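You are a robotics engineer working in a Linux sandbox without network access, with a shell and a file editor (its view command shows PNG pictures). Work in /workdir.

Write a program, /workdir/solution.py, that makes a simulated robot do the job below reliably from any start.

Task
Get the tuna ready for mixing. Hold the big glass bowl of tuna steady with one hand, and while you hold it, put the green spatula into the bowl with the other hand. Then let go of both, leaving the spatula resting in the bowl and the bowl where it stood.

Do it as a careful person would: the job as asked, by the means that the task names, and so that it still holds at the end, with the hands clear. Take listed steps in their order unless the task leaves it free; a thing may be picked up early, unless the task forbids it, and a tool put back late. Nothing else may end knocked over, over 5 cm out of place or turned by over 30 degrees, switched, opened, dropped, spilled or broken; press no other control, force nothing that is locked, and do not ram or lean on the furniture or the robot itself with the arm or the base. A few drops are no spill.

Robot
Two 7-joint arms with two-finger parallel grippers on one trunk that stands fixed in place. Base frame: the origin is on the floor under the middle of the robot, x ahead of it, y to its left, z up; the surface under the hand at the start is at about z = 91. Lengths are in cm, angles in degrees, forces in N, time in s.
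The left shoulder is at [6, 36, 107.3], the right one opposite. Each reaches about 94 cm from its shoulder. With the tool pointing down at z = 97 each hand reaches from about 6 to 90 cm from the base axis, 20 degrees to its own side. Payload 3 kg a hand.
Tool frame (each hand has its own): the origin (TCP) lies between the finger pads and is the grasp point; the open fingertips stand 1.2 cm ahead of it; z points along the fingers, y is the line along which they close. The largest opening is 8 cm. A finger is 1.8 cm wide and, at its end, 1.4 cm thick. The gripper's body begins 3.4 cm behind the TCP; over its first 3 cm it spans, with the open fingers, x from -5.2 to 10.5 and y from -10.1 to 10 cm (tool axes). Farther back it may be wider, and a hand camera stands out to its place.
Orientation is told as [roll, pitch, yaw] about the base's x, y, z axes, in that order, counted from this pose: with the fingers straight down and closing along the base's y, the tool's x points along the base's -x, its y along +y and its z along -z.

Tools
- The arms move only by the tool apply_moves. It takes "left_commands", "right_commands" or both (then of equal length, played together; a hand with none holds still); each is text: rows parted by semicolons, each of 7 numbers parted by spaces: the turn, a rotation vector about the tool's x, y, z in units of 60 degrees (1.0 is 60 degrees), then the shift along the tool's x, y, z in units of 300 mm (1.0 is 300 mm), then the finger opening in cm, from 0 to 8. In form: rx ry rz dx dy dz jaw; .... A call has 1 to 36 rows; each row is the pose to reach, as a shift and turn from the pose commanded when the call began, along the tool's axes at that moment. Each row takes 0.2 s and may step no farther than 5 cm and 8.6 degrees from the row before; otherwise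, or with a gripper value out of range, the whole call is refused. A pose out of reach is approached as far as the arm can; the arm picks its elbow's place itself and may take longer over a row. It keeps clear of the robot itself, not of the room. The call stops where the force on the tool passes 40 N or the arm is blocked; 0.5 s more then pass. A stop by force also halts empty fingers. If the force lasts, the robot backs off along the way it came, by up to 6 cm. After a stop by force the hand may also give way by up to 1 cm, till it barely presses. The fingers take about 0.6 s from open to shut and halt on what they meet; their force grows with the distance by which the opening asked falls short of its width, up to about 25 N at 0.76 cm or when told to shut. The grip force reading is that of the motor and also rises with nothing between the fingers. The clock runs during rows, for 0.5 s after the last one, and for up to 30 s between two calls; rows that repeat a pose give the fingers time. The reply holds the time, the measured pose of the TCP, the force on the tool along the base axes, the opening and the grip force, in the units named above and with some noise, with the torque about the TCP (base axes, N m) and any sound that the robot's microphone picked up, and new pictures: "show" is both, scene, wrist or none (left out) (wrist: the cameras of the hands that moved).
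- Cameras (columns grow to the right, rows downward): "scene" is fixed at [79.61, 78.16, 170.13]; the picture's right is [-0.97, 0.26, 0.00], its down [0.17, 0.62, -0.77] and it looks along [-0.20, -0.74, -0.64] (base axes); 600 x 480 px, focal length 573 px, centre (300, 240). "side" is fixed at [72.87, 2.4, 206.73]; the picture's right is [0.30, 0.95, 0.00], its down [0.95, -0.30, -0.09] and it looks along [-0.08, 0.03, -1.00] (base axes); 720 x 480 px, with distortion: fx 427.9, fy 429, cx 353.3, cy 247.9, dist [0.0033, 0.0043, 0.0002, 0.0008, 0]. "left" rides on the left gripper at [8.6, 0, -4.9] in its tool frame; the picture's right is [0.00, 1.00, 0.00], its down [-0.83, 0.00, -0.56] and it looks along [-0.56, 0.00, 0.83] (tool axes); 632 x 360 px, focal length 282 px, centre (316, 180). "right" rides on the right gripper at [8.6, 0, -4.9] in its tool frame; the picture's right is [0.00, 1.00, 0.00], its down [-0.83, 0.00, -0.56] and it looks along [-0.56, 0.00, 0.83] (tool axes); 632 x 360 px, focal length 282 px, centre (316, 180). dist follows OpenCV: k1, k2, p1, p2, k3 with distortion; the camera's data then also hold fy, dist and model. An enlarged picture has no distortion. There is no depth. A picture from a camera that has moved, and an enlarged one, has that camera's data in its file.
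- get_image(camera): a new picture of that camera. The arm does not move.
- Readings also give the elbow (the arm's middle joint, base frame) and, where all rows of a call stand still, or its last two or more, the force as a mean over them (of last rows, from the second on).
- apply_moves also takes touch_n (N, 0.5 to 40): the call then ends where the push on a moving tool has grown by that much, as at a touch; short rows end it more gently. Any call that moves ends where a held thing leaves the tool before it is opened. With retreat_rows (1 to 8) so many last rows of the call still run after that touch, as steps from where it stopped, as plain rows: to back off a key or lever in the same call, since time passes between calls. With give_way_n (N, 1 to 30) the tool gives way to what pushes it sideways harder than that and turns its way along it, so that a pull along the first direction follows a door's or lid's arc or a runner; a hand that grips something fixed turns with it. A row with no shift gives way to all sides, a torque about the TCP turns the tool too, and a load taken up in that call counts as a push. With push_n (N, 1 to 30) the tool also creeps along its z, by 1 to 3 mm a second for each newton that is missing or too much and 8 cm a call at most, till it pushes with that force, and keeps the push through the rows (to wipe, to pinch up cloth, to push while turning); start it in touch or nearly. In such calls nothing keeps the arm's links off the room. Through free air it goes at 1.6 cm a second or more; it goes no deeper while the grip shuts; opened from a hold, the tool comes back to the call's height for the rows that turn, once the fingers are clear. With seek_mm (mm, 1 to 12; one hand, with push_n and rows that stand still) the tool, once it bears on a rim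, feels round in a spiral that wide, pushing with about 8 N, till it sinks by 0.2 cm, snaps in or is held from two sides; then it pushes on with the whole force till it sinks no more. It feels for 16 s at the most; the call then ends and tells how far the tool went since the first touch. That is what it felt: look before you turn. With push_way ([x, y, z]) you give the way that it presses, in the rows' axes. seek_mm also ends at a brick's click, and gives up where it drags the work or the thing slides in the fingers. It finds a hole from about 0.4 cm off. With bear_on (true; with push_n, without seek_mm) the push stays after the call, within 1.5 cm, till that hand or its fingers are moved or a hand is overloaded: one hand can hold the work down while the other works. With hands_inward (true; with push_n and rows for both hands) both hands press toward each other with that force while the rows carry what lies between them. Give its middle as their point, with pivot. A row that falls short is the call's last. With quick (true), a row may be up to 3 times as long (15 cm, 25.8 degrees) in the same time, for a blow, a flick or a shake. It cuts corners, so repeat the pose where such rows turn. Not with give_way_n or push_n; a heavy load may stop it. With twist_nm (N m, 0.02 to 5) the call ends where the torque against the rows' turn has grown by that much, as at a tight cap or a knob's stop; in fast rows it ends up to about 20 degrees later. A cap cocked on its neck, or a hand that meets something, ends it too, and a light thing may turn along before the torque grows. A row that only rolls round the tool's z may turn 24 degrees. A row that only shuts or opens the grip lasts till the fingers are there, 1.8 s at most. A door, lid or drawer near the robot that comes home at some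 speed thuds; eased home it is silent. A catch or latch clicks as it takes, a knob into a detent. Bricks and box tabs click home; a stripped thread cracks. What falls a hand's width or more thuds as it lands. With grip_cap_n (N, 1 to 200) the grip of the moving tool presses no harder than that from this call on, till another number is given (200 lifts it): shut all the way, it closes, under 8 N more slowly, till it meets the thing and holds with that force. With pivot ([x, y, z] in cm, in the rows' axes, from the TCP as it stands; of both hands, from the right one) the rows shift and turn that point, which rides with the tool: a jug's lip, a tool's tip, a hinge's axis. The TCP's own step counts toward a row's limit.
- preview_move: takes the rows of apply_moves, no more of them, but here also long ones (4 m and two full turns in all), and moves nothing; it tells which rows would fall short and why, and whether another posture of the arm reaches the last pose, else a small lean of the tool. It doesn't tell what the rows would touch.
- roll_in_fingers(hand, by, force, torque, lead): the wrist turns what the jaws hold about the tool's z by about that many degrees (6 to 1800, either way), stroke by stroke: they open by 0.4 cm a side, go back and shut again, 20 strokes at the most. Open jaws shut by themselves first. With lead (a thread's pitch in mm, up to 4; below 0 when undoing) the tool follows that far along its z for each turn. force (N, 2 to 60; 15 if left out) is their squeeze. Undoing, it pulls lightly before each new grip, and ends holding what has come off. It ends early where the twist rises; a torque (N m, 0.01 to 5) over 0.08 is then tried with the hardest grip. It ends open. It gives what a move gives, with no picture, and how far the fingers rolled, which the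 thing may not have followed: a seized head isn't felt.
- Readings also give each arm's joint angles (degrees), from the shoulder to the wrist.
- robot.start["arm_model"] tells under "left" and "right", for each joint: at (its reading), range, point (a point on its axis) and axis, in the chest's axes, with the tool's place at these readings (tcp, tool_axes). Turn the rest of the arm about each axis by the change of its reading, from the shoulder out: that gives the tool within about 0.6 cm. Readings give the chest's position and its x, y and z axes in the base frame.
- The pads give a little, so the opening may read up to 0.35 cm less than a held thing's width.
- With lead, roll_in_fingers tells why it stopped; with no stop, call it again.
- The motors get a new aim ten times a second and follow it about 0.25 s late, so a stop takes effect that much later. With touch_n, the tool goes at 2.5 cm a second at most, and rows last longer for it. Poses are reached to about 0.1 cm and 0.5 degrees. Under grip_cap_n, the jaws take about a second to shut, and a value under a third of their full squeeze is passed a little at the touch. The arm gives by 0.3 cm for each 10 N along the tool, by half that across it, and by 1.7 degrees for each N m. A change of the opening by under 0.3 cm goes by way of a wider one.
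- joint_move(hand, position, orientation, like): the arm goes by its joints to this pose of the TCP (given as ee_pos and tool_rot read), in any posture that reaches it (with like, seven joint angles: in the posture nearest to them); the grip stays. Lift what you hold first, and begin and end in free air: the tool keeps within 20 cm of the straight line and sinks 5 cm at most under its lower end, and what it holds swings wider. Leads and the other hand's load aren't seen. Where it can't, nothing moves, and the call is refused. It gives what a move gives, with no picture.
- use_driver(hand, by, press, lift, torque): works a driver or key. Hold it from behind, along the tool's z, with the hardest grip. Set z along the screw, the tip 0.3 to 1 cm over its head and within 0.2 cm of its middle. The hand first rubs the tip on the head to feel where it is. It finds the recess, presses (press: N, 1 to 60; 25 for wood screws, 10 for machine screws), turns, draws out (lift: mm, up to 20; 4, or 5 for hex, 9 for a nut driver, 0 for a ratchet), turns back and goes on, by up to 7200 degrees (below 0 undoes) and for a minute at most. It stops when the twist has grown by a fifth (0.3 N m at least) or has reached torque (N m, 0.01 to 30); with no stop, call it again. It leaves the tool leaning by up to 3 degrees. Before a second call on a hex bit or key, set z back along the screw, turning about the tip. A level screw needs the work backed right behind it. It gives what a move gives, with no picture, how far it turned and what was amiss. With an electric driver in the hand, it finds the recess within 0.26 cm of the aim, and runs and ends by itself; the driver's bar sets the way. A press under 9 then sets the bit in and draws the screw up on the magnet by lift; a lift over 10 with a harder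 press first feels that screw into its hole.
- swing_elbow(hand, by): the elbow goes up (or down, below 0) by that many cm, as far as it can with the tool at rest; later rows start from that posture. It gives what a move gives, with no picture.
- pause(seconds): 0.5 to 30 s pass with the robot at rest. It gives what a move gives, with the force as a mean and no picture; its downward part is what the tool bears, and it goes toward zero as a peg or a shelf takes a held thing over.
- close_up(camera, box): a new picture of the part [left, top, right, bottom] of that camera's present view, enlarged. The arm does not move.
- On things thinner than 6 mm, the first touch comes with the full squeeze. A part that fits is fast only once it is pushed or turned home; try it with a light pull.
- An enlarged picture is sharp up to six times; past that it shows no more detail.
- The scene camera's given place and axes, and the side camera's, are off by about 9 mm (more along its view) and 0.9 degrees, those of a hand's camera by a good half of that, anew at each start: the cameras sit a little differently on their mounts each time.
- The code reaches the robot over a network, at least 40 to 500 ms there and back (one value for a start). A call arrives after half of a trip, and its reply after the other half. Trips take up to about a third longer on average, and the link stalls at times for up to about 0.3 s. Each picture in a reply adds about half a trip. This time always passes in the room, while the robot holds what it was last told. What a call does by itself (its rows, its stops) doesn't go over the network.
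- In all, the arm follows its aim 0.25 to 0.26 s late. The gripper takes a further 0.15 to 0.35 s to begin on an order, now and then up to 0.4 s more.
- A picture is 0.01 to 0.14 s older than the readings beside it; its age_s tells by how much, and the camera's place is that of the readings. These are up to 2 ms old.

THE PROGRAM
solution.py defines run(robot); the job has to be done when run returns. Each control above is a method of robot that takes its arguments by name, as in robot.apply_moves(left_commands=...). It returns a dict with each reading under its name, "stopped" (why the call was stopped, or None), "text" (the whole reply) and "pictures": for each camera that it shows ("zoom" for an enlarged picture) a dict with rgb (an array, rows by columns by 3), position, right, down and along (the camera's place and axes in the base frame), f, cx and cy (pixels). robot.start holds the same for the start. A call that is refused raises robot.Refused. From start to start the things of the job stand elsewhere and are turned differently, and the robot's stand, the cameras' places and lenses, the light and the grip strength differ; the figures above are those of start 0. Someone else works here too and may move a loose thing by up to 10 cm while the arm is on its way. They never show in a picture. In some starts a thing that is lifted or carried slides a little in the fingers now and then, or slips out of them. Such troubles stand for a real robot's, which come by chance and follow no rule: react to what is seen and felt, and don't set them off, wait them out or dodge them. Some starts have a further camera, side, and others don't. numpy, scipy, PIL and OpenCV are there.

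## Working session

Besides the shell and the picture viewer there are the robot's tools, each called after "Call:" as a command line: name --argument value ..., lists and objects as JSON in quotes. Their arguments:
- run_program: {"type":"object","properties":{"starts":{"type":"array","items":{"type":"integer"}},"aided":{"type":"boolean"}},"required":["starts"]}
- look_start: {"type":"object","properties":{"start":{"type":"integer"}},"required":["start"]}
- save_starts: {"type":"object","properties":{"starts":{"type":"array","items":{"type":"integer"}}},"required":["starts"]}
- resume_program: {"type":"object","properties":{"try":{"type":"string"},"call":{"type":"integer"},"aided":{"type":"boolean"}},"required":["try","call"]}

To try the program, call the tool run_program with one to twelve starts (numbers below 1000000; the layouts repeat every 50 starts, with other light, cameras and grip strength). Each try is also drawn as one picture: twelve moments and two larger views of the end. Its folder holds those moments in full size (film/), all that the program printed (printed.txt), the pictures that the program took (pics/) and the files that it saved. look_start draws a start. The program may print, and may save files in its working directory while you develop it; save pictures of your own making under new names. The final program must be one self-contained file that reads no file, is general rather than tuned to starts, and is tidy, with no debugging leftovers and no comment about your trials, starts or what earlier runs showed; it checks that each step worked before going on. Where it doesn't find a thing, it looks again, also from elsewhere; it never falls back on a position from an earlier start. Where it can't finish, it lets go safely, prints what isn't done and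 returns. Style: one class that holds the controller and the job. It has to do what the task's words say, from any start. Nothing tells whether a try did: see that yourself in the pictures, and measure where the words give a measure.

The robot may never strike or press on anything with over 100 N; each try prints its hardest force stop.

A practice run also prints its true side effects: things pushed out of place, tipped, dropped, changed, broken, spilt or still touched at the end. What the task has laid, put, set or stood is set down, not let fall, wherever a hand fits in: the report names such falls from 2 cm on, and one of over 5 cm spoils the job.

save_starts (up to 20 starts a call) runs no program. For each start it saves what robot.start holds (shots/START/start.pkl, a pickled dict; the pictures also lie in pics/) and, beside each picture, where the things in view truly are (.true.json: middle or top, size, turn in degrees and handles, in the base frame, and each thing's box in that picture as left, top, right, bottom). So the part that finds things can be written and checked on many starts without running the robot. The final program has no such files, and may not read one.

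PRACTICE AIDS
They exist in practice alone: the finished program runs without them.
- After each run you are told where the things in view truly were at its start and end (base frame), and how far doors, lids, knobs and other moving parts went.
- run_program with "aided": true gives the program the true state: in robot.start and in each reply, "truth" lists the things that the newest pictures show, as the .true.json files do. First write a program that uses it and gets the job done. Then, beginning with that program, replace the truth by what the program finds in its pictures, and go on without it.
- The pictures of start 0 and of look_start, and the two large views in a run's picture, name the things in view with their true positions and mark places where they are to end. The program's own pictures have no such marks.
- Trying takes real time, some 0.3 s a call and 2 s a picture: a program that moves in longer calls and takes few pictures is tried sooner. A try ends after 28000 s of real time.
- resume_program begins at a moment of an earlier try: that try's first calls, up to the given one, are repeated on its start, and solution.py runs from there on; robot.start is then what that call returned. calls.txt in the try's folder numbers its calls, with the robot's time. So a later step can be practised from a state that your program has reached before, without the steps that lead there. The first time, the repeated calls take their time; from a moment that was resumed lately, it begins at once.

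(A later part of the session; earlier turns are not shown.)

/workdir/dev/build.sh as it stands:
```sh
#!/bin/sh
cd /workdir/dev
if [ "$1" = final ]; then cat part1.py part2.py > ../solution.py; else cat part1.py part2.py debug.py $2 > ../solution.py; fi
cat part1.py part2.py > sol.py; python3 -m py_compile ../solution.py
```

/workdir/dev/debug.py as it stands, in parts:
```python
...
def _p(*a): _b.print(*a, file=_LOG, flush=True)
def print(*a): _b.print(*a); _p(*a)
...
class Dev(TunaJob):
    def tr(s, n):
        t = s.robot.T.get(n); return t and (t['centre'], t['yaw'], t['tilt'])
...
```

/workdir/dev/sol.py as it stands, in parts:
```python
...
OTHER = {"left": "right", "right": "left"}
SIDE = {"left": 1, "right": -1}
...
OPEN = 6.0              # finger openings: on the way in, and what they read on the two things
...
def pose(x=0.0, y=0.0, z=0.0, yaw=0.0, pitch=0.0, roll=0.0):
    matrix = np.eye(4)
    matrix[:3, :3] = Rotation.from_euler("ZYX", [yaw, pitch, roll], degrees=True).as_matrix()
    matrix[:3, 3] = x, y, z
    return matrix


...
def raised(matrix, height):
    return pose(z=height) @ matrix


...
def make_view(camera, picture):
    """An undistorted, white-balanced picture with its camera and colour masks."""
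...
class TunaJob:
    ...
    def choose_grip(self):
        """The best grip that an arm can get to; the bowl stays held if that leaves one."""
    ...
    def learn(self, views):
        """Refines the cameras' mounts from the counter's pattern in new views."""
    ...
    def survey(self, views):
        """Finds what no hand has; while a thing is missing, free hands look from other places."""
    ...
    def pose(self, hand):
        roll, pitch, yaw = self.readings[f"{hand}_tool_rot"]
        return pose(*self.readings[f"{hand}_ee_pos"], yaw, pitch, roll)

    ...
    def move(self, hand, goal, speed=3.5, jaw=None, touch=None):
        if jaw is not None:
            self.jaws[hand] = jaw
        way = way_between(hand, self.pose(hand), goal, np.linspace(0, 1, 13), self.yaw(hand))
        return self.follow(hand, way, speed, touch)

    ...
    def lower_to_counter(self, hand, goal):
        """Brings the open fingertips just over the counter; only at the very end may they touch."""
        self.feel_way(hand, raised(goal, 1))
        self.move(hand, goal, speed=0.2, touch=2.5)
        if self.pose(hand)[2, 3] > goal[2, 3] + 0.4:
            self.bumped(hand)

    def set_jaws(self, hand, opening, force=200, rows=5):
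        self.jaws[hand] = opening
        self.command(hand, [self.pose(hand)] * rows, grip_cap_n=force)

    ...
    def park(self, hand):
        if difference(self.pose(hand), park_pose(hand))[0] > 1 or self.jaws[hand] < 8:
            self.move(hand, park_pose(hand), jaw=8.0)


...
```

Call:
run_program --starts '[30,31,32,33,34,35,36,37,38,39]'

```text
start 30: the program ran to its end; ended at 106 s after 62 calls; force stops 0; side effects: none; picture: runs/035_start30/film.png
truly, at the start (base frame, cm): glass mixing bowl middle [75.8, -6.5, 96.3], turned -96.0 degrees; green spatula middle [40.0, 27.1, 91.5], turned -52.0 degrees; mayonnaise spoon middle [70.0, 32.0, 91.9], turned -82.0 degrees
truly, at the end (base frame, cm): glass mixing bowl middle [75.8, -6.5, 96.3], turned -96.0 degrees; green spatula middle [75.8, -13.7, 99.9], turned 91.0 degrees; grind nut of the pepper mill middle [62.6, -60.6, 94.1], turned to 135.0 degrees (shut 0.0, open 270.0); head of the pepper mill middle [63.6, -57.4, 94.1], turned to 0.0 degrees (shut 0.0, open 360.0)
truly, parts that move: head of the pepper mill turns from 0 (shut) to 360 (open) degrees: 0 at the start, 0 to 0 on the way, 0 at the end; grind nut of the pepper mill turns from 0 (shut) to 270 (open) degrees: 135 at the start, 135 to 135 on the way, 135 at the end
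Done: the spatula rests in the bowl and both hands are clear.

start 31: the program ran to its end; ended at 87 s after 61 calls; force stops 0; side effects: none; picture: runs/035_start31/film.png
truly, at the start (base frame, cm): glass mixing bowl middle [83.2, -2.4, 96.3], turned -12.0 degrees; green spatula middle [44.0, 2.4, 91.5], turned 124.0 degrees; mayonnaise spoon middle [65.0, 37.0, 91.9], turned -82.0 degrees; pepper mill middle [62.8, -38.8, 94.1], turned -17.0 degrees; tub of fresh mayonnaise middle [77.0, 30.0, 95.1], turned -90.0 degrees
truly, at the end (base frame, cm): glass mixing bowl middle [83.2, -2.5, 96.3], turned -13.0 degrees; green spatula middle [78.3, -8.0, 100.0], turned 50.0 degrees; grind nut of the pepper mill middle [57.6, -55.6, 94.1], turned to 135.0 degrees (shut 0.0, open 270.0); head of the pepper mill middle [58.6, -52.4, 94.1], turned to 0.0 degrees (shut 0.0, open 360.0)
truly, parts that move: base unit drawer slides from 0 (shut) to 475 (open) mm: 0 at the start, 0 to 0 on the way, 0 at the end; head of the pepper mill turns from 0 (shut) to 360 (open) degrees: 0 at the start, 0 to 0 on the way, 0 at the end; grind nut of the pepper mill turns from 0 (shut) to 270 (open) degrees: 135 at the start, 135 to 135 on the way, 135 at the end
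Done: the spatula rests in the bowl and both hands are clear.

start 32: the program ran to its end; ended at 95 s after 61 calls; force stops 0; side effects: none; picture: runs/035_start32/film.png
truly, at the start (base frame, cm): glass mixing bowl middle [84.9, -1.0, 96.3], turned -109.0 degrees; green spatula middle [45.2, 20.9, 91.5], turned -43.0 degrees; mayonnaise spoon middle [75.0, 32.0, 91.9], turned -82.0 degrees
truly, at the end (base frame, cm): glass mixing bowl middle [85.0, -1.0, 96.3], turned -110.0 degrees; green spatula middle [80.4, 4.6, 99.9], turned -50.0 degrees
truly, parts that move: base unit drawer slides from 0 (shut) to 475 (open) mm: 0 at the start, 0 to 0 on the way, 0 at the end; kitchen scale tare button slides from 0 (shut) to 2 (open) mm: -0 at the start, -0 to -0 on the way, -0 at the end
Done: the spatula rests in the bowl and both hands are clear.

start 33: the program ran to its end; ended at 88 s after 61 calls; force stops 0; side effects: none; picture: runs/035_start33/film.png
truly, at the start (base frame, cm): glass mixing bowl middle [84.5, -8.1, 96.3], turned 89.0 degrees; green spatula middle [50.2, 10.0, 91.5], turned -81.0 degrees; mayonnaise spoon middle [65.0, 27.0, 91.9], turned -82.0 degrees; tub of fresh mayonnaise middle [77.0, 20.0, 95.1], turned -90.0 degrees
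truly, at the end (base frame, cm): glass mixing bowl middle [84.5, -8.1, 96.3], turned 89.0 degrees; green spatula middle [79.0, -3.5, 99.9], turned -40.0 degrees; head of the pepper mill middle [58.6, -62.4, 94.1], turned to 0.0 degrees (shut 0.0, open 360.0); grind nut of the pepper mill middle [57.6, -65.6, 94.1], turned to 135.0 degrees (shut 0.0, open 270.0); pepper mill middle [62.8, -48.8, 94.1], turned -17.0 degrees
truly, parts that move: head of the pepper mill turns from 0 (shut) to 360 (open) degrees: 0 at the start, 0 to 0 on the way, 0 at the end; grind nut of the pepper mill turns from 0 (shut) to 270 (open) degrees: 135 at the start, 135 to 135 on the way, 135 at the end
Done: the spatula rests in the bowl and both hands are clear.

start 34: the program ran to its end; ended at 96 s after 62 calls; force stops 0; side effects: none; picture: runs/035_start34/film.png
truly, at the start (base frame, cm): glass mixing bowl middle [75.5, 0.0, 96.3], turned -16.0 degrees; green spatula middle [43.4, 23.7, 91.5], turned 176.0 degrees; pepper mill middle [67.8, -38.8, 94.1], turned -17.0 degrees; mayonnaise spoon middle [70.0, 37.0, 91.9], turned -82.0 degrees
truly, at the end (base frame, cm): glass mixing bowl middle [75.5, 0.1, 96.3], turned -16.0 degrees; green spatula middle [75.4, 7.0, 100.0], turned -90.0 degrees; grind nut of the pepper mill middle [62.6, -55.6, 94.1], turned to 135.0 degrees (shut 0.0, open 270.0); head of the pepper mill middle [63.6, -52.4, 94.1], turned to 0.0 degrees (shut 0.0, open 360.0)
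truly, parts that move: grind nut of the pepper mill turns from 0 (shut) to 270 (open) degrees: 135 at the start, 135 to 135 on the way, 135 at the end; head of the pepper mill turns from 0 (shut) to 360 (open) degrees: 0 at the start, 0 to 0 on the way, 0 at the end; kitchen scale tare button slides from 0 (shut) to 2 (open) mm: -0 at the start, -0 to -0 on the way, -0 at the end
Done: the spatula rests in the bowl and both hands are clear.

start 35: the program ran to its end; ended at 288 s after 201 calls; force stops 0; side effects: none; picture: runs/035_start35/film.png
truly, at the start (base frame, cm): glass mixing bowl middle [84.9, 6.3, 96.3], turned 176.0 degrees; green spatula middle [36.8, 25.2, 91.5], turned -82.0 degrees
truly, at the end (base frame, cm): glass mixing bowl middle [85.0, 6.3, 96.3], turned 177.0 degrees; green spatula middle [78.5, 2.8, 100.0], turned 30.0 degrees; grind nut of the pepper mill middle [62.6, -55.6, 94.1], turned to 135.0 degrees (shut 0.0, open 270.0); head of the pepper mill middle [63.6, -52.4, 94.1], turned to 0.0 degrees (shut 0.0, open 360.0)
truly, parts that move: head of the pepper mill turns from 0 (shut) to 360 (open) degrees: 0 at the start, 0 to 0 on the way, 0 at the end; grind nut of the pepper mill turns from 0 (shut) to 270 (open) degrees: 135 at the start, 135 to 135 on the way, 135 at the end; top base unit drawer slides from 0 (shut) to 475 (open) mm: 0 at the start, 0 to 0 on the way, 0 at the end; second base unit drawer slides from 0 (shut) to 475 (open) mm: 0 at the start, 0 to 0 on the way, 0 at the end; base unit drawer slides from 0 (shut) to 475 (open) mm: 0 at the start, 0 to 0 on the way, 0 at the end; kitchen scale tare button slides from 0 (shut) to 2 (open) mm: -0 at the start, -0 to -0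 on the way, -0 at the end
Looking again: the spatula has slipped out of the fingers
Looking again: the spatula has slipped out of the fingers
Looking again: the spatula has slipped out of the fingers
Looking again: the spatula has slipped out of the fingers
Looking again: the spatula has slipped out of the fingers
Done: the spatula rests in the bowl and both hands are clear.

start 36: the program ran to its end; ended at 94 s after 62 calls; force stops 0; side effects: none; picture: runs/035_start36/film.png
truly, at the start (base frame, cm): glass mixing bowl middle [85.6, 0.2, 96.3], turned 70.0 degrees; green spatula middle [57.1, 33.3, 91.5], turned 92.0 degrees; mayonnaise spoon middle [75.0, 37.0, 91.9], turned -82.0 degrees; tub of fresh mayonnaise middle [87.0, 30.0, 95.1], turned -90.0 degrees
truly, at the end (base frame, cm): glass mixing bowl middle [85.5, 0.1, 96.3], turned 69.0 degrees; green spatula middle [81.1, -4.8, 99.9], turned 51.0 degrees; grind nut of the pepper mill middle [67.6, -55.6, 94.1], turned to 135.0 degrees (shut 0.0, open 270.0)
truly, parts that move: head of the pepper mill turns from 0 (shut) to 360 (open) degrees: 0 at the start, 0 to 0 on the way, 0 at the end; grind nut of the pepper mill turns from 0 (shut) to 270 (open) degrees: 135 at the start, 135 to 135 on the way, 135 at the end
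Done: the spatula rests in the bowl and both hands are clear.

start 37: the program ran to its end; ended at 142 s after 87 calls; force stops 0; side effects: none; picture: runs/035_start37/film.png
truly, at the start (base frame, cm): glass mixing bowl middle [74.1, -12.9, 96.3], turned -77.0 degrees; green spatula middle [29.0, 12.3, 91.5], turned 54.0 degrees; mayonnaise spoon middle [60.0, 22.0, 91.9], turned -82.0 degrees; tub of fresh mayonnaise middle [72.0, 15.0, 95.1], turned -90.0 degrees; pepper mill middle [57.8, -53.8, 94.1], turned -17.0 degrees
truly, at the end (base frame, cm): glass mixing bowl middle [74.1, -12.9, 96.3], turned -77.0 degrees; green spatula middle [74.0, -19.6, 99.7], turned 92.0 degrees; head of the pepper mill middle [53.6, -67.4, 94.1], turned to 0.0 degrees (shut 0.0, open 360.0); pepper mill middle [57.8, -53.8, 94.1], turned -17.0 degrees; grind nut of the pepper mill middle [52.6, -70.6, 94.1], turned to 135.0 degrees (shut 0.0, open 270.0); fork middle [60.0, 46.0, 92.1], turned -10.0 degrees
truly, parts that move: top base unit drawer slides from 0 (shut) to 475 (open) mm: 0 at the start, 0 to 0 on the way, 0 at the end; second base unit drawer slides from 0 (shut) to 475 (open) mm: 0 at the start, 0 to 0 on the way, 0 at the end; head of the pepper mill turns from 0 (shut) to 360 (open) degrees: 0 at the start, 0 to 0 on the way, 0 at the end; grind nut of the pepper mill turns from 0 (shut) to 270 (open) degrees: 135 at the start, 135 to 135 on the way, 135 at the end; kitchen scale tare button slides from 0 (shut) to 2 (open) mm: -0 at the start, -0 to -0 on the way, -0 at the end
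Looking again: the spatula has slipped out of the fingers
Done: the spatula rests in the bowl and both hands are clear.

start 38: the program ran to its end; ended at 96 s after 62 calls; force stops 0; side effects: none; picture: runs/035_start38/film.png
truly, at the start (base frame, cm): glass mixing bowl middle [91.4, -9.5, 96.3], turned -178.0 degrees; green spatula middle [56.7, 31.0, 91.5], turned 53.0 degrees; mayonnaise spoon middle [80.0, 37.0, 91.9], turned -82.0 degrees; tub of fresh mayonnaise middle [92.0, 30.0, 95.1], turned -90.0 degrees
truly, at the end (base frame, cm): glass mixing bowl middle [91.5, -9.4, 96.3], turned -178.0 degrees; green spatula middle [85.3, -5.7, 99.9], turned -30.0 degrees
truly, parts that move: top base unit drawer slides from 0 (shut) to 475 (open) mm: 0 at the start, 0 to 0 on the way, 0 at the end; second base unit drawer slides from 0 (shut) to 475 (open) mm: 0 at the start, 0 to 0 on the way, 0 at the end; base unit drawer slides from 0 (shut) to 475 (open) mm: 0 at the start, 0 to 0 on the way, 0 at the end; head of the pepper mill turns from 0 (shut) to 360 (open) degrees: 0 at the start, 0 to 0 on the way, 0 at the end; grind nut of the pepper mill turns from 0 (shut) to 270 (open) degrees: 135 at the start, 135 to 135 on the way, 135 at the end
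Done: the spatula rests in the bowl and both hands are clear.

start 39: the program ran to its end; ended at 114 s after 61 calls; force stops 0; side effects: none; picture: runs/035_start39/film.png
truly, at the start (base frame, cm): glass mixing bowl middle [79.3, -6.1, 96.3], turned -119.0 degrees; green spatula middle [58.7, 31.0, 91.5], turned -10.0 degrees; mayonnaise spoon middle [80.0, 32.0, 91.9], turned -82.0 degrees; tub of fresh mayonnaise middle [92.0, 25.0, 95.1], turned -90.0 degrees
truly, at the end (base frame, cm): glass mixing bowl middle [79.3, -6.1, 96.3], turned -119.0 degrees; green spatula middle [74.1, -1.7, 99.8], turned -39.0 degrees
truly, parts that move: head of the pepper mill turns from 0 (shut) to 360 (open) degrees: 0 at the start, 0 to 0 on the way, 0 at the end; grind nut of the pepper mill turns from 0 (shut) to 270 (open) degrees: 135 at the start, 135 to 135 on the way, 135 at the end
Done: the spatula rests in the bowl and both hands are clear.
```

```bash
cd /workdir; md5sum solution.py; python3 dev/montage.py 035 /tmp/m035.png "{30:(75.8,-6.5),31:(83.2,-2.5),32:(85,-1),33:(84.5,-8.1),34:(75.5,.1),35:(85,6.3),36:(85.5,.1),37:(74.1,-12.9),38:(91.5,-9.4),39:(79.3,-6.1)}"
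```

```text
2dd6792f90f1335c45d614e4cf1b99a2  solution.py
```

View /tmp/m035.png

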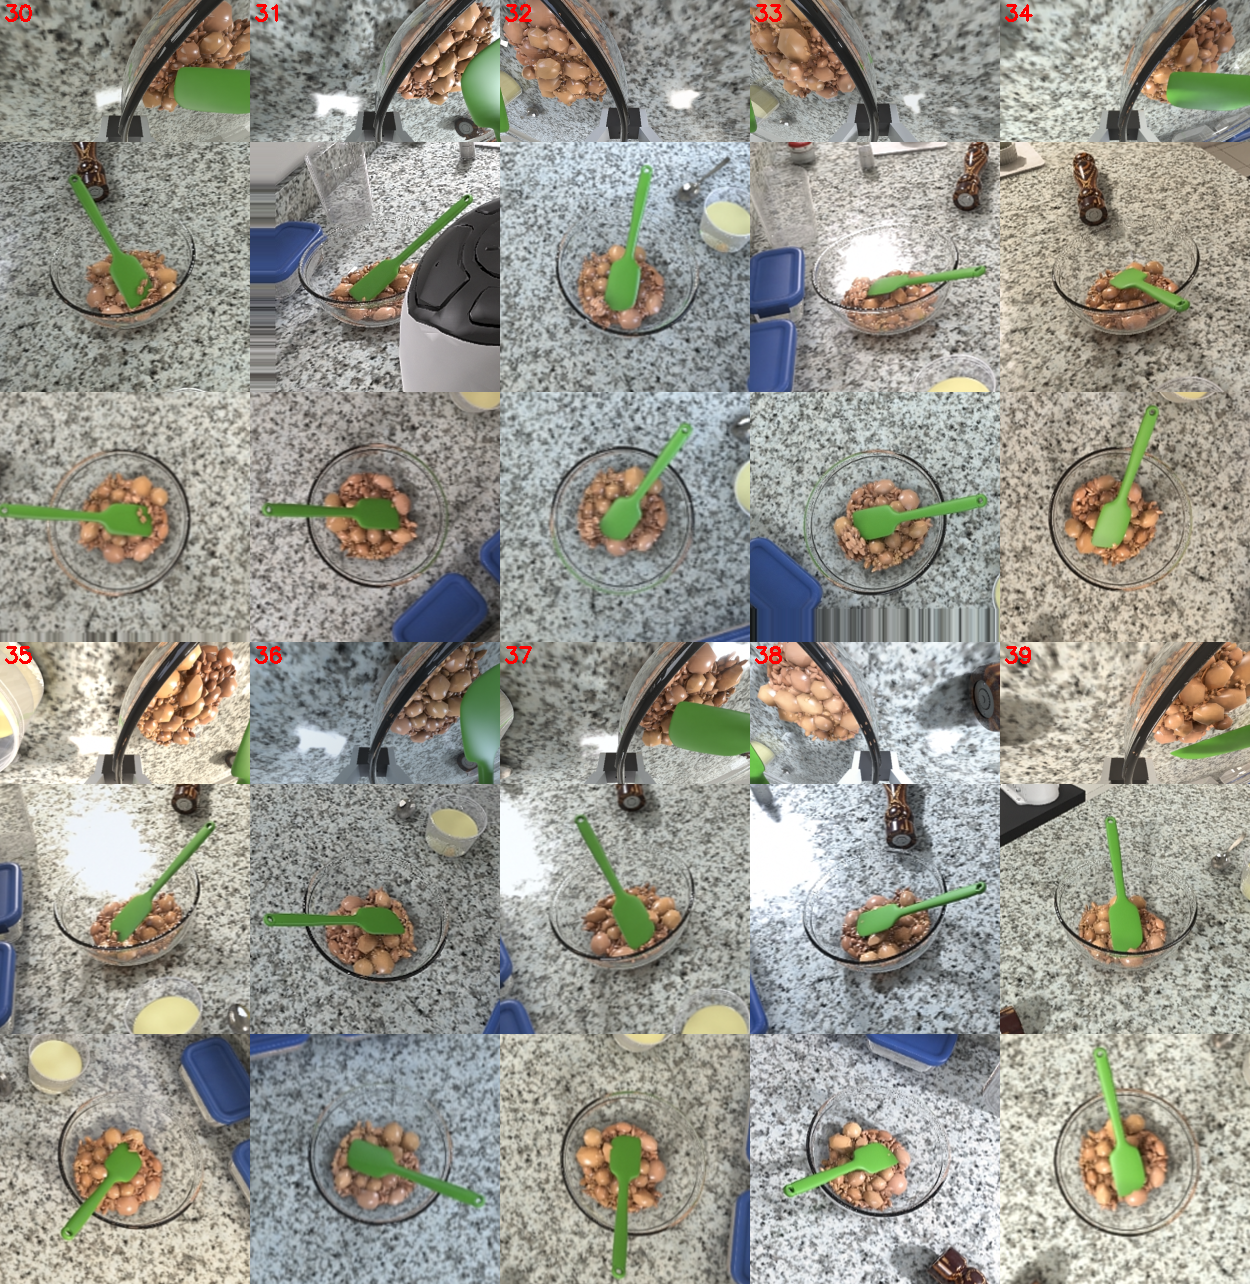

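View /workdir/runs/035_start35/film.png

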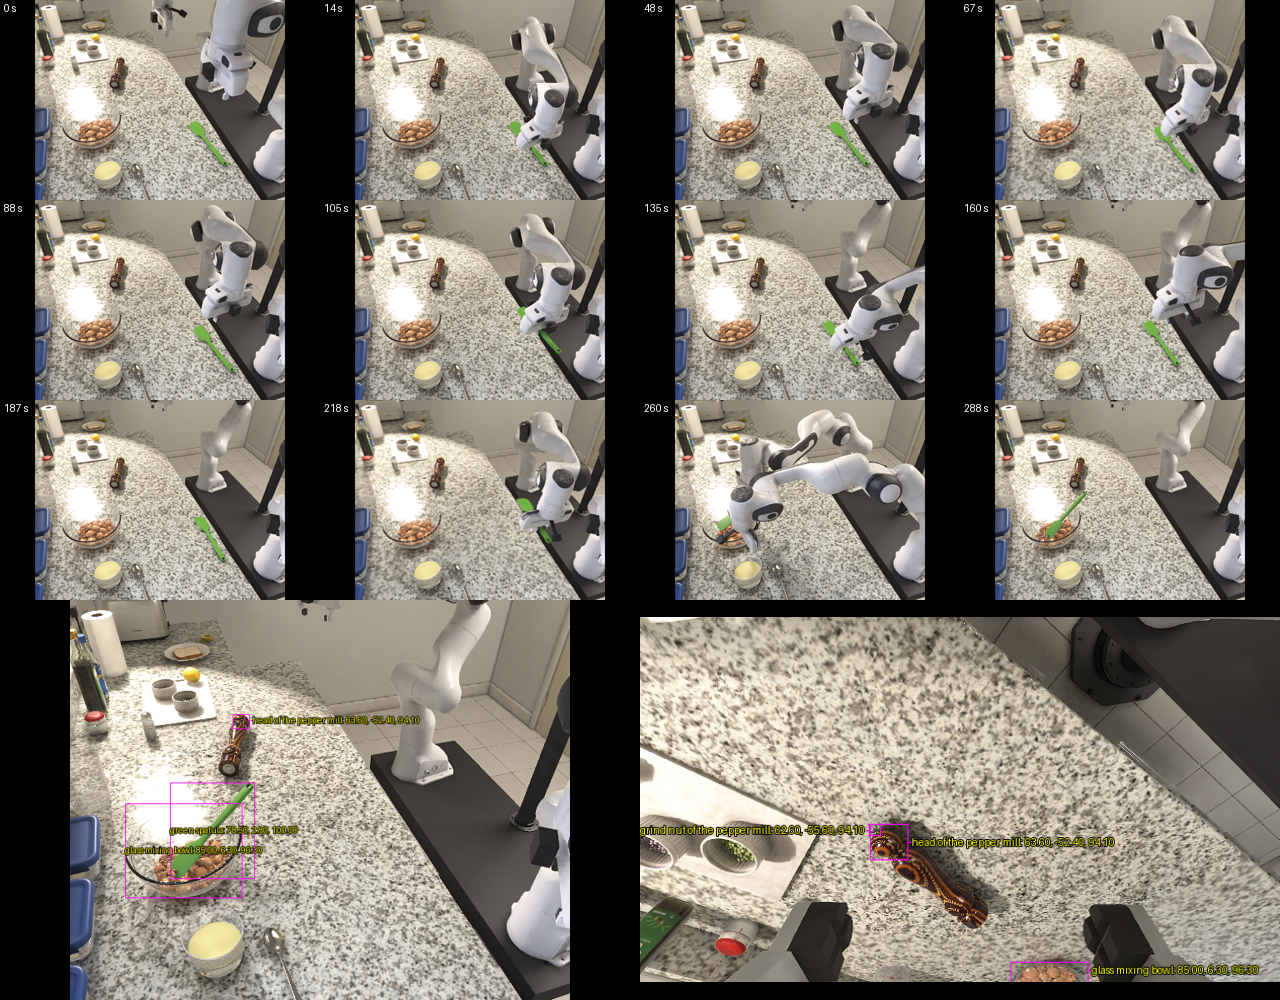

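```bash
cd /workdir/dev; cat > /tmp/x_lift.py <<'EOF'

class Test(Dev):
    def true(s, h):
        s.robot.get_image(camera=h); c, y, t = s.tr('green spatula'); return pose(*c[:2], 91.55, y), c[2], t
    def run(s):
        s.survey(s.learn([make_view(*e) for e in s.robot.start['pictures'].items()]))
        o = s.choose_grip(); h = o.hand; s.park(OTHER[h]); print(o.name)
        s.move(h, raised(s.spatula @ o.grip, 12), jaw=OPEN); out = []
        for k in range(14):
            f = (200, 20)[k % 2]
            T, z, t = s.true(h)
            if z < 90: print('fell off'); break
            g = T @ o.grip
            s.move(h, raised(g, 4), speed=2.5, jaw=OPEN); s.lower_to_counter(h, g)
            s.set_jaws(h, 0, force=f, rows=8); F = s.readings[h + '_grip_force']; z0 = s.pose(h)[2, 3] - g[2, 3]
            top = pose(x=2 if k < 8 else 0) @ g; res = 'held'
            for name, goal, v in (('low', raised(g, 2), 1), ('high', raised(g, 12), 2), ('carry', raised(pose(x=8) @ g, 12), 2.5), ('back', raised(top, 12), 2.5), ('down', raised(top, .3), 1.5)):
                s.move(h, goal, speed=v)
                if s.readings[h + '_gripper_width'] < .6: res = 'SLIP ' + name; break
            out.append('%.0fN %.2f %s' % (F, z0, res))
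            s.set_jaws(h, OPEN); s.move(h, raised(g, 10), speed=2)
        print('; '.join(out))
JOB = Test; TRUTH_LOOK = False
EOF
./build.sh dev /tmp/x_lift.py
```

```text
(no output)
```

Call:
run_program --starts '[35,22]' --aided true

```text
start 35: the program crashed; ended at 44 s after 23 calls; force stops 0; side effects: spatula is still touched; picture: runs/036_start35/film.png
truly, at the start (base frame, cm): glass mixing bowl middle [84.9, 6.3, 96.3], turned 176.0 degrees; green spatula middle [36.8, 25.2, 91.5], turned -82.0 degrees
truly, at the end (base frame, cm): glass mixing bowl middle [84.9, 6.3, 96.3], turned 176.0 degrees; green spatula middle [43.9, 25.1, 103.3], turned -82.0 degrees; mayonnaise spoon middle [70.0, 37.0, 91.9], turned -82.0 degrees; tub of fresh mayonnaise middle [82.0, 30.0, 95.1], turned -90.0 degrees; fork middle [70.0, 61.0, 92.1], turned -10.0 degrees; tub lid middle [84.0, 44.0, 91.5], turned -90.0 degrees
('right', 20.3, (5, 180))
Traceback (most recent call last):
  File "solution.py", line 1363, in run
    t = _time.process_time(); j = JOB(_Spy(robot)); j.run(); _p('cpu %.1f' % (_time.process_time() - t), 'lowest elbow', j.robot.low)
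                                                    ~~~~~^^
  File "solution.py", line 1381, in run
    s.move(h, goal, speed=v)
    ~~~~~~^^^^^^^^^^^^^^^^^^
  File "solution.py", line 1246, in move
    return self.follow(hand, way, speed, touch)
           ~~~~~~~~~~~^^^^^^^^^^^^^^^^^^^^^^^^^
  File "solution.py", line 1239, in follow
    raise RuntimeError(f"the {hand} arm didn't get where it was sent ({stopped})")
RuntimeError: the right arm didn't get where it was sent (None)

start 22: the program crashed; ended at 24 s after 10 calls; force stops 0; side effects: green spatula was let fall 3 cm into its place; picture: runs/036_start22/film.png
truly, at the start (base frame, cm): glass mixing bowl middle [85.6, -9.6, 96.3], turned -99.0 degrees; green spatula middle [52.9, 17.9, 91.5], turned -128.0 degrees
truly, at the end (base frame, cm): glass mixing bowl middle [85.6, -9.6, 96.3], turned -99.0 degrees; green spatula middle [53.6, 18.3, 91.5], turned -132.0 degrees; mayonnaise spoon middle [75.0, 32.0, 91.9], turned -82.0 degrees; top base unit drawer middle [58.7, 39.7, 78.0], slid to 0.0 (shut 0.0, open 47.5); tub of fresh mayonnaise middle [87.0, 25.0, 95.1], turned -90.0 degrees; tub lid middle [89.0, 39.0, 91.5], turned -90.0 degrees; fork middle [75.0, 56.0, 92.1], turned -10.0 degrees; second base unit drawer middle [58.7, 39.7, 63.6], slid to 0.0 (shut 0.0, open 47.5)
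truly, parts that move: top base unit drawer slides from 0 (shut) to 475 (open) mm: 0 at the start, 0 to 0 on the way, 0 at the end; second base unit drawer slides from 0 (shut) to 475 (open) mm: 0 at the start, 0 to 0 on the way, 0 at the end
('left', 20.3, (20, 0))
Traceback (most recent call last):
  File "solution.py", line 1363, in run
    t = _time.process_time(); j = JOB(_Spy(robot)); j.run(); _p('cpu %.1f' % (_time.process_time() - t), 'lowest elbow', j.robot.low)
                                                    ~~~~~^^
  File "solution.py", line 1381, in run
    s.move(h, goal, speed=v)
    ~~~~~~^^^^^^^^^^^^^^^^^^
  File "solution.py", line 1246, in move
    return self.follow(hand, way, speed, touch)
           ~~~~~~~~~~~^^^^^^^^^^^^^^^^^^^^^^^^^
  File "solution.py", line 1239, in follow
    raise RuntimeError(f"the {hand} arm didn't get where it was sent ({stopped})")
RuntimeError: the left arm didn't get where it was sent (stopped in row 8 (left hand): the held thing left the tool; the commanded pose is now the measured one)
```

```bash
cd /workdir/dev; python3 - <<'EOF'
s=open('/tmp/x_lift.py').read()
s=s.replace("top = pose(x=2 if k < 8 else 0) @ g","top = pose(x=1, y=1.0*SIDE[h]) @ g").replace("raised(pose(x=8) @ g, 12)","raised(pose(x=3, y=9*SIDE[h]) @ g, 12)")
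s=s.replace("                s.move(h, goal, speed=v)\n","                try: s.move(h, goal, speed=v)\n                except RuntimeError as e: _p(e)\n")
s=s.replace("            out.append(","            _p(k, F, res); out.append(")
open('/tmp/x_lift.py','w').write(s)
EOF
./build.sh dev /tmp/x_lift.py
```

```text
(no output)
```

Call:
run_program --starts '[35,22]' --aided true

```text
start 35: the program ran to its end; ended at 274 s after 148 calls; force stops 0; side effects: none; picture: runs/037_start35/film.png
truly, at the start (base frame, cm): glass mixing bowl middle [84.9, 6.3, 96.3], turned 176.0 degrees; green spatula middle [36.8, 25.2, 91.5], turned -82.0 degrees
truly, at the end (base frame, cm): glass mixing bowl middle [84.9, 6.3, 96.3], turned 176.0 degrees; green spatula middle [40.8, 26.8, 91.5], turned -54.0 degrees; mayonnaise spoon middle [70.0, 37.0, 91.9], turned -82.0 degrees
('right', 20.3, (5, 180))
31N -0.01 SLIP high; 18N -0.01 SLIP low; 31N 0.06 SLIP high; 18N 0.01 held; 31N -0.00 SLIP low; 17N -0.02 SLIP high; 31N -0.00 SLIP high; 18N 0.11 held; 31N -0.01 held; 18N 0.12 held; 31N 0.06 held; 18N -0.01 held; 31N 0.05 SLIP high; 18N -0.02 held

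start 22: the program ran to its end; ended at 302 s after 154 calls; force stops 0; side effects: spatula was dropped, not set down; green spatula was let fall 6 cm into its place; picture: runs/037_start22/film.png
truly, at the start (base frame, cm): glass mixing bowl middle [85.6, -9.6, 96.3], turned -99.0 degrees; green spatula middle [52.9, 17.9, 91.5], turned -128.0 degrees
truly, at the end (base frame, cm): glass mixing bowl middle [85.6, -9.6, 96.3], turned -99.0 degrees; green spatula middle [66.0, 52.1, 91.7], turned -111.0 degrees; fork middle [73.8, 56.4, 92.1], turned -11.0 degrees; tub lid middle [89.0, 39.0, 91.5], turned -90.0 degrees; mayonnaise spoon middle [75.0, 32.0, 91.9], turned -82.0 degrees; top base unit drawer middle [58.7, 39.7, 78.0], slid to 0.0 (shut 0.0, open 47.5); tub of fresh mayonnaise middle [87.0, 25.0, 95.1], turned -90.0 degrees; second base unit drawer middle [58.7, 39.7, 63.6], slid to 0.0 (shut 0.0, open 47.5)
truly, parts that move: top base unit drawer slides from 0 (shut) to 475 (open) mm: 0 at the start, 0 to 0 on the way, 0 at the end; second base unit drawer slides from 0 (shut) to 475 (open) mm: 0 at the start, 0 to 0 on the way, 0 at the end; kitchen scale tare button slides from 0 (shut) to 2 (open) mm: -0 at the start, -0 to -0 on the way, -0 at the end; third base unit drawer slides from 0 (shut) to 475 (open) mm: 0 at the start, 0 to 0 on the way, 0 at the end
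('left', 20.3, (20, 0))
40N -0.03 held; 20N 0.09 held; 40N -0.01 SLIP carry; 18N 0.05 SLIP carry; 40N -0.01 SLIP high; 18N 0.02 SLIP high; 40N 0.06 held; 19N 0.01 held; 40N -0.01 held; 19N 0.11 SLIP low; 40N -0.02 held; 18N 0.00 held; 39N -0.03 held; 18N 0.03 SLIP high
```

```bash
cd /workdir/dev; ./build.sh final; md5sum ../solution.py old/final_1.py
```

```text
2dd6792f90f1335c45d614e4cf1b99a2  ../solution.py
2dd6792f90f1335c45d614e4cf1b99a2  old/final_1.py
```

Call:
run_program --starts '[40,41,42,43,44,45,46,47,48,49]'

```text
start 40: the program ran to its end; ended at 108 s after 63 calls; force stops 0; side effects: none; picture: runs/038_start40/film.png
truly, at the start (base frame, cm): glass mixing bowl middle [75.5, 4.8, 96.3], turned 155.0 degrees; green spatula middle [41.4, 26.6, 91.5], turned 118.0 degrees; pepper mill middle [67.8, -38.8, 94.1], turned -17.0 degrees; mayonnaise spoon middle [70.0, 37.0, 91.9], turned -82.0 degrees
truly, at the end (base frame, cm): glass mixing bowl middle [75.5, 4.8, 96.3], turned 155.0 degrees; green spatula middle [73.0, -1.8, 100.1], turned 71.0 degrees; grind nut of the pepper mill middle [62.6, -55.6, 94.1], turned to 135.0 degrees (shut 0.0, open 270.0); head of the pepper mill middle [63.6, -52.4, 94.1], turned to 0.0 degrees (shut 0.0, open 360.0)
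truly, parts that move: head of the pepper mill turns from 0 (shut) to 360 (open) degrees: 0 at the start, 0 to 0 on the way, 0 at the end; grind nut of the pepper mill turns from 0 (shut) to 270 (open) degrees: 135 at the start, 135 to 135 on the way, 135 at the end; kitchen scale tare button slides from 0 (shut) to 2 (open) mm: -0 at the start, -0 to -0 on the way, -0 at the end
Done: the spatula rests in the bowl and both hands are clear.

start 41: the program ran to its end; ended at 109 s after 61 calls; force stops 0; side effects: none; picture: runs/038_start41/film.png
truly, at the start (base frame, cm): glass mixing bowl middle [66.1, 4.4, 96.3], turned 165.0 degrees; green spatula middle [39.5, 23.4, 91.5], turned -96.0 degrees
truly, at the end (base frame, cm): glass mixing bowl middle [66.1, 4.5, 96.3], turned 165.0 degrees; green spatula middle [66.2, 11.6, 99.9], turned -89.0 degrees
truly, parts that move: grind nut of the pepper mill turns from 0 (shut) to 270 (open) degrees: 135 at the start, 135 to 135 on the way, 135 at the end; top base unit drawer slides from 0 (shut) to 475 (open) mm: 0 at the start, 0 to 0 on the way, 0 at the end; second base unit drawer slides from 0 (shut) to 475 (open) mm: 0 at the start, 0 to 0 on the way, 0 at the end; kitchen scale tare button slides from 0 (shut) to 2 (open) mm: -0 at the start, -0 to -0 on the way, -0 at the end; base unit drawer slides from 0 (shut) to 475 (open) mm: 0 at the start, 0 to 0 on the way, 0 at the end
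Done: the spatula rests in the bowl and both hands are clear.

start 42: the program ran to its end; ended at 91 s after 62 calls; force stops 0; side effects: none; picture: runs/038_start42/film.png
truly, at the start (base frame, cm): glass mixing bowl middle [78.8, -3.9, 96.3], turned -81.0 degrees; green spatula middle [53.4, 23.2, 91.5], turned 104.0 degrees; mayonnaise spoon middle [70.0, 42.0, 91.9], turned -82.0 degrees; pepper mill middle [67.8, -33.8, 94.1], turned -17.0 degrees; tub of fresh mayonnaise middle [82.0, 35.0, 95.1], turned -90.0 degrees
truly, at the end (base frame, cm): glass mixing bowl middle [78.8, -4.0, 96.3], turned -81.0 degrees; green spatula middle [76.3, -11.0, 99.9], turned 70.0 degrees; grind nut of the pepper mill middle [62.6, -50.6, 94.1], turned to 135.0 degrees (shut 0.0, open 270.0); head of the pepper mill middle [63.6, -47.4, 94.1], turned to 0.0 degrees (shut 0.0, open 360.0)
truly, parts that move: head of the pepper mill turns from 0 (shut) to 360 (open) degrees: 0 at the start, 0 to 0 on the way, 0 at the end; grind nut of the pepper mill turns from 0 (shut) to 270 (open) degrees: 135 at the start, 135 to 135 on the way, 135 at the end
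Done: the spatula rests in the bowl and both hands are clear.

start 43: the program ran to its end; ended at 260 s after 164 calls; force stops 0; side effects: none; picture: runs/038_start43/film.png
truly, at the start (base frame, cm): glass mixing bowl middle [78.1, -5.7, 96.3], turned -107.0 degrees; green spatula middle [53.2, 38.2, 91.5], turned 56.0 degrees; pepper mill middle [72.8, -38.8, 94.1], turned -17.0 degrees
truly, at the end (base frame, cm): glass mixing bowl middle [78.1, -5.7, 96.3], turned -106.0 degrees; green spatula middle [77.2, -12.4, 99.8], turned 81.0 degrees; grind nut of the pepper mill middle [67.4, -55.5, 94.1], turned to 135.0 degrees (shut 0.0, open 270.0)
truly, parts that move: grind nut of the pepper mill turns from 0 (shut) to 270 (open) degrees: 135 at the start, 135 to 135 on the way, 135 at the end; top base unit drawer slides from 0 (shut) to 475 (open) mm: 0 at the start, 0 to 0 on the way, 0 at the end; second base unit drawer slides from 0 (shut) to 475 (open) mm: 0 at the start, 0 to 0 on the way, 0 at the end; base unit drawer slides from 0 (shut) to 475 (open) mm: 0 at the start, 0 to 0 on the way, 0 at the end; head of the pepper mill turns from 0 (shut) to 360 (open) degrees: 0 at the start, 0 to 0 on the way, 0 at the end
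Looking again: the spatula has slipped out of the fingers
Looking again: the spatula has slipped out of the fingers
Looking again: the spatula has slipped out of the fingers
Looking again: the spatula has slipped out of the fingers
Done: the spatula rests in the bowl and both hands are clear.

start 44: the program ran to its end; ended at 89 s after 61 calls; force stops 0; side effects: none; picture: runs/038_start44/film.png
truly, at the start (base frame, cm): glass mixing bowl middle [85.2, -9.2, 96.3], turned 164.0 degrees; green spatula middle [56.4, 9.5, 91.5], turned -60.0 degrees; mayonnaise spoon middle [75.0, 37.0, 91.9], turned -82.0 degrees; tub of fresh mayonnaise middle [87.0, 30.0, 95.1], turned -90.0 degrees; tub lid middle [89.0, 44.0, 91.5], turned -90.0 degrees
truly, at the end (base frame, cm): glass mixing bowl middle [85.1, -9.2, 96.3], turned 165.0 degrees; green spatula middle [79.5, -4.6, 99.9], turned -40.0 degrees; grind nut of the pepper mill middle [67.6, -55.6, 94.1], turned to 135.0 degrees (shut 0.0, open 270.0)
truly, parts that move: grind nut of the pepper mill turns from 0 (shut) to 270 (open) degrees: 135 at the start, 135 to 135 on the way, 135 at the end; top base unit drawer slides from 0 (shut) to 475 (open) mm: 0 at the start, 0 to 0 on the way, 0 at the end; base unit drawer slides from 0 (shut) to 475 (open) mm: 0 at the start, 0 to 0 on the way, 0 at the end; second base unit drawer slides from 0 (shut) to 475 (open) mm: 0 at the start, 0 to 0 on the way, 0 at the end; head of the pepper mill turns from 0 (shut) to 360 (open) degrees: 0 at the start, 0 to 0 on the way, 0 at the end
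Done: the spatula rests in the bowl and both hands are clear.

start 45: the program ran to its end; ended at 121 s after 63 calls; force stops 0; side effects: none; picture: runs/038_start45/film.png
truly, at the start (base frame, cm): glass mixing bowl middle [84.8, 0.2, 96.3], turned 84.0 degrees; green spatula middle [47.0, 3.2, 91.5], turned -168.0 degrees; pepper mill middle [72.8, -38.8, 94.1], turned -17.0 degrees; head of the pepper mill middle [68.6, -52.4, 94.1], turned to 0.0 degrees (shut 0.0, open 360.0); grind nut of the pepper mill middle [67.6, -55.6, 94.1], turned to 135.0 degrees (shut 0.0, open 270.0)
truly, at the end (base frame, cm): glass mixing bowl middle [84.9, 0.1, 96.3], turned 85.0 degrees; green spatula middle [79.3, -4.2, 100.0], turned 41.0 degrees
truly, parts that move: head of the pepper mill turns from 0 (shut) to 360 (open) degrees: 0 at the start, 0 to 0 on the way, 0 at the end; grind nut of the pepper mill turns from 0 (shut) to 270 (open) degrees: 135 at the start, 135 to 135 on the way, 135 at the end
Done: the spatula rests in the bowl and both hands are clear.

start 46: the program ran to its end; ended at 100 s after 61 calls; force stops 0; side effects: none; picture: runs/038_start46/film.png
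truly, at the start (base frame, cm): glass mixing bowl middle [74.1, -11.4, 96.3], turned -112.0 degrees; green spatula middle [27.4, 3.1, 91.5], turned -103.0 degrees; mayonnaise spoon middle [60.0, 22.0, 91.9], turned -82.0 degrees; tub of fresh mayonnaise middle [72.0, 15.0, 95.1], turned -90.0 degrees; pepper mill middle [57.8, -53.8, 94.1], turned -17.0 degrees
truly, at the end (base frame, cm): glass mixing bowl middle [74.0, -11.3, 96.3], turned -111.0 degrees; green spatula middle [68.7, -6.6, 99.8], turned -39.0 degrees; head of the pepper mill middle [53.6, -67.4, 94.1], turned to 0.0 degrees (shut 0.0, open 360.0); grind nut of the pepper mill middle [52.6, -70.6, 94.1], turned to 135.0 degrees (shut 0.0, open 270.0); pepper mill middle [57.8, -53.8, 94.1], turned -17.0 degrees; fork middle [60.0, 46.0, 92.1], turned -10.0 degrees
truly, parts that move: head of the pepper mill turns from 0 (shut) to 360 (open) degrees: 0 at the start, 0 to 0 on the way, 0 at the end; grind nut of the pepper mill turns from 0 (shut) to 270 (open) degrees: 135 at the start, 135 to 135 on the way, 135 at the end
Done: the spatula rests in the bowl and both hands are clear.

start 47: the program ran to its end; ended at 99 s after 62 calls; force stops 0; side effects: none; picture: runs/038_start47/film.png
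truly, at the start (base frame, cm): glass mixing bowl middle [77.4, -13.0, 96.3], turned 160.0 degrees; green spatula middle [42.8, 13.6, 91.5], turned 39.0 degrees; pepper mill middle [62.8, -48.8, 94.1], turned -17.0 degrees; mayonnaise spoon middle [65.0, 27.0, 91.9], turned -82.0 degrees
truly, at the end (base frame, cm): glass mixing bowl middle [77.4, -13.0, 96.3], turned 161.0 degrees; green spatula middle [77.6, -19.7, 99.9], turned 91.0 degrees; head of the pepper mill middle [58.6, -62.4, 94.1], turned to 0.0 degrees (shut 0.0, open 360.0); grind nut of the pepper mill middle [57.6, -65.6, 94.1], turned to 135.0 degrees (shut 0.0, open 270.0); pepper mill middle [62.8, -48.8, 94.1], turned -17.0 degrees
truly, parts that move: head of the pepper mill turns from 0 (shut) to 360 (open) degrees: 0 at the start, 0 to 0 on the way, 0 at the end; grind nut of the pepper mill turns from 0 (shut) to 270 (open) degrees: 135 at the start, 135 to 135 on the way, 135 at the end
Done: the spatula rests in the bowl and both hands are clear.

start 48: the program ran to its end; ended at 105 s after 61 calls; force stops 0; side effects: none; picture: runs/038_start48/film.png
truly, at the start (base frame, cm): glass mixing bowl middle [86.3, -5.2, 96.3], turned 152.0 degrees; green spatula middle [54.5, 0.6, 91.5], turned -43.0 degrees; mayonnaise spoon middle [75.0, 37.0, 91.9], turned -82.0 degrees; tub of fresh mayonnaise middle [87.0, 30.0, 95.1], turned -90.0 degrees
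truly, at the end (base frame, cm): glass mixing bowl middle [86.3, -5.2, 96.3], turned 152.0 degrees; green spatula middle [81.4, -10.9, 100.2], turned 50.0 degrees
truly, parts that move: head of the pepper mill turns from 0 (shut) to 360 (open) degrees: 0 at the start, 0 to 0 on the way, 0 at the end; grind nut of the pepper mill turns from 0 (shut) to 270 (open) degrees: 135 at the start, 135 to 135 on the way, 135 at the end
Done: the spatula rests in the bowl and both hands are clear.

start 49: the program ran to its end; ended at 89 s after 61 calls; force stops 0; side effects: none; picture: runs/038_start49/film.png
truly, at the start (base frame, cm): glass mixing bowl middle [82.7, -1.8, 96.3], turned -6.0 degrees; green spatula middle [51.7, 36.8, 91.5], turned -126.0 degrees
truly, at the end (base frame, cm): glass mixing bowl middle [82.7, -1.8, 96.3], turned -6.0 degrees; green spatula middle [78.2, 3.5, 100.0], turned -50.0 degrees
truly, parts that move: head of the pepper mill turns from 0 (shut) to 360 (open) degrees: 0 at the start, 0 to 0 on the way, 0 at the end; grind nut of the pepper mill turns from 0 (shut) to 270 (open) degrees: 135 at the start, 135 to 135 on the way, 135 at the end
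Done: the spatula rests in the bowl and both hands are clear.
```

```bash
cd /workdir; python3 dev/montage.py 038 /tmp/m038.png "{40:(75.5,4.8),41:(66.1,4.5),42:(78.8,-4),43:(78.1,-5.7),44:(85.1,-9.2),45:(84.9,.1),46:(74,-11.3),47:(77.4,-13),48:(86.3,-5.2),49:(82.7,-1.8)}"; for d in runs/032_* runs/035_* runs/038_*; do n=$(grep -c slipped $d/printed.txt); [ $n -gt 0 ] && echo $d $n; done; ls runs/03[258]_*/pics/000_side.png | wc -l; md5sum solution.py runs/038_start49/solution.py; grep -n -E "open\(|truth|pickle|import " solution.py
```

```text
runs/032_start22 3
runs/032_start27 1
runs/032_start29 1
runs/035_start35 5
runs/035_start37 1
runs/038_start43 4
30
2dd6792f90f1335c45d614e4cf1b99a2  solution.py
2dd6792f90f1335c45d614e4cf1b99a2  runs/038_start49/solution.py
9:import itertools
10:from types import SimpleNamespace
12:import cv2
13:import numpy as np
14:from scipy.spatial.transform import Rotation
```

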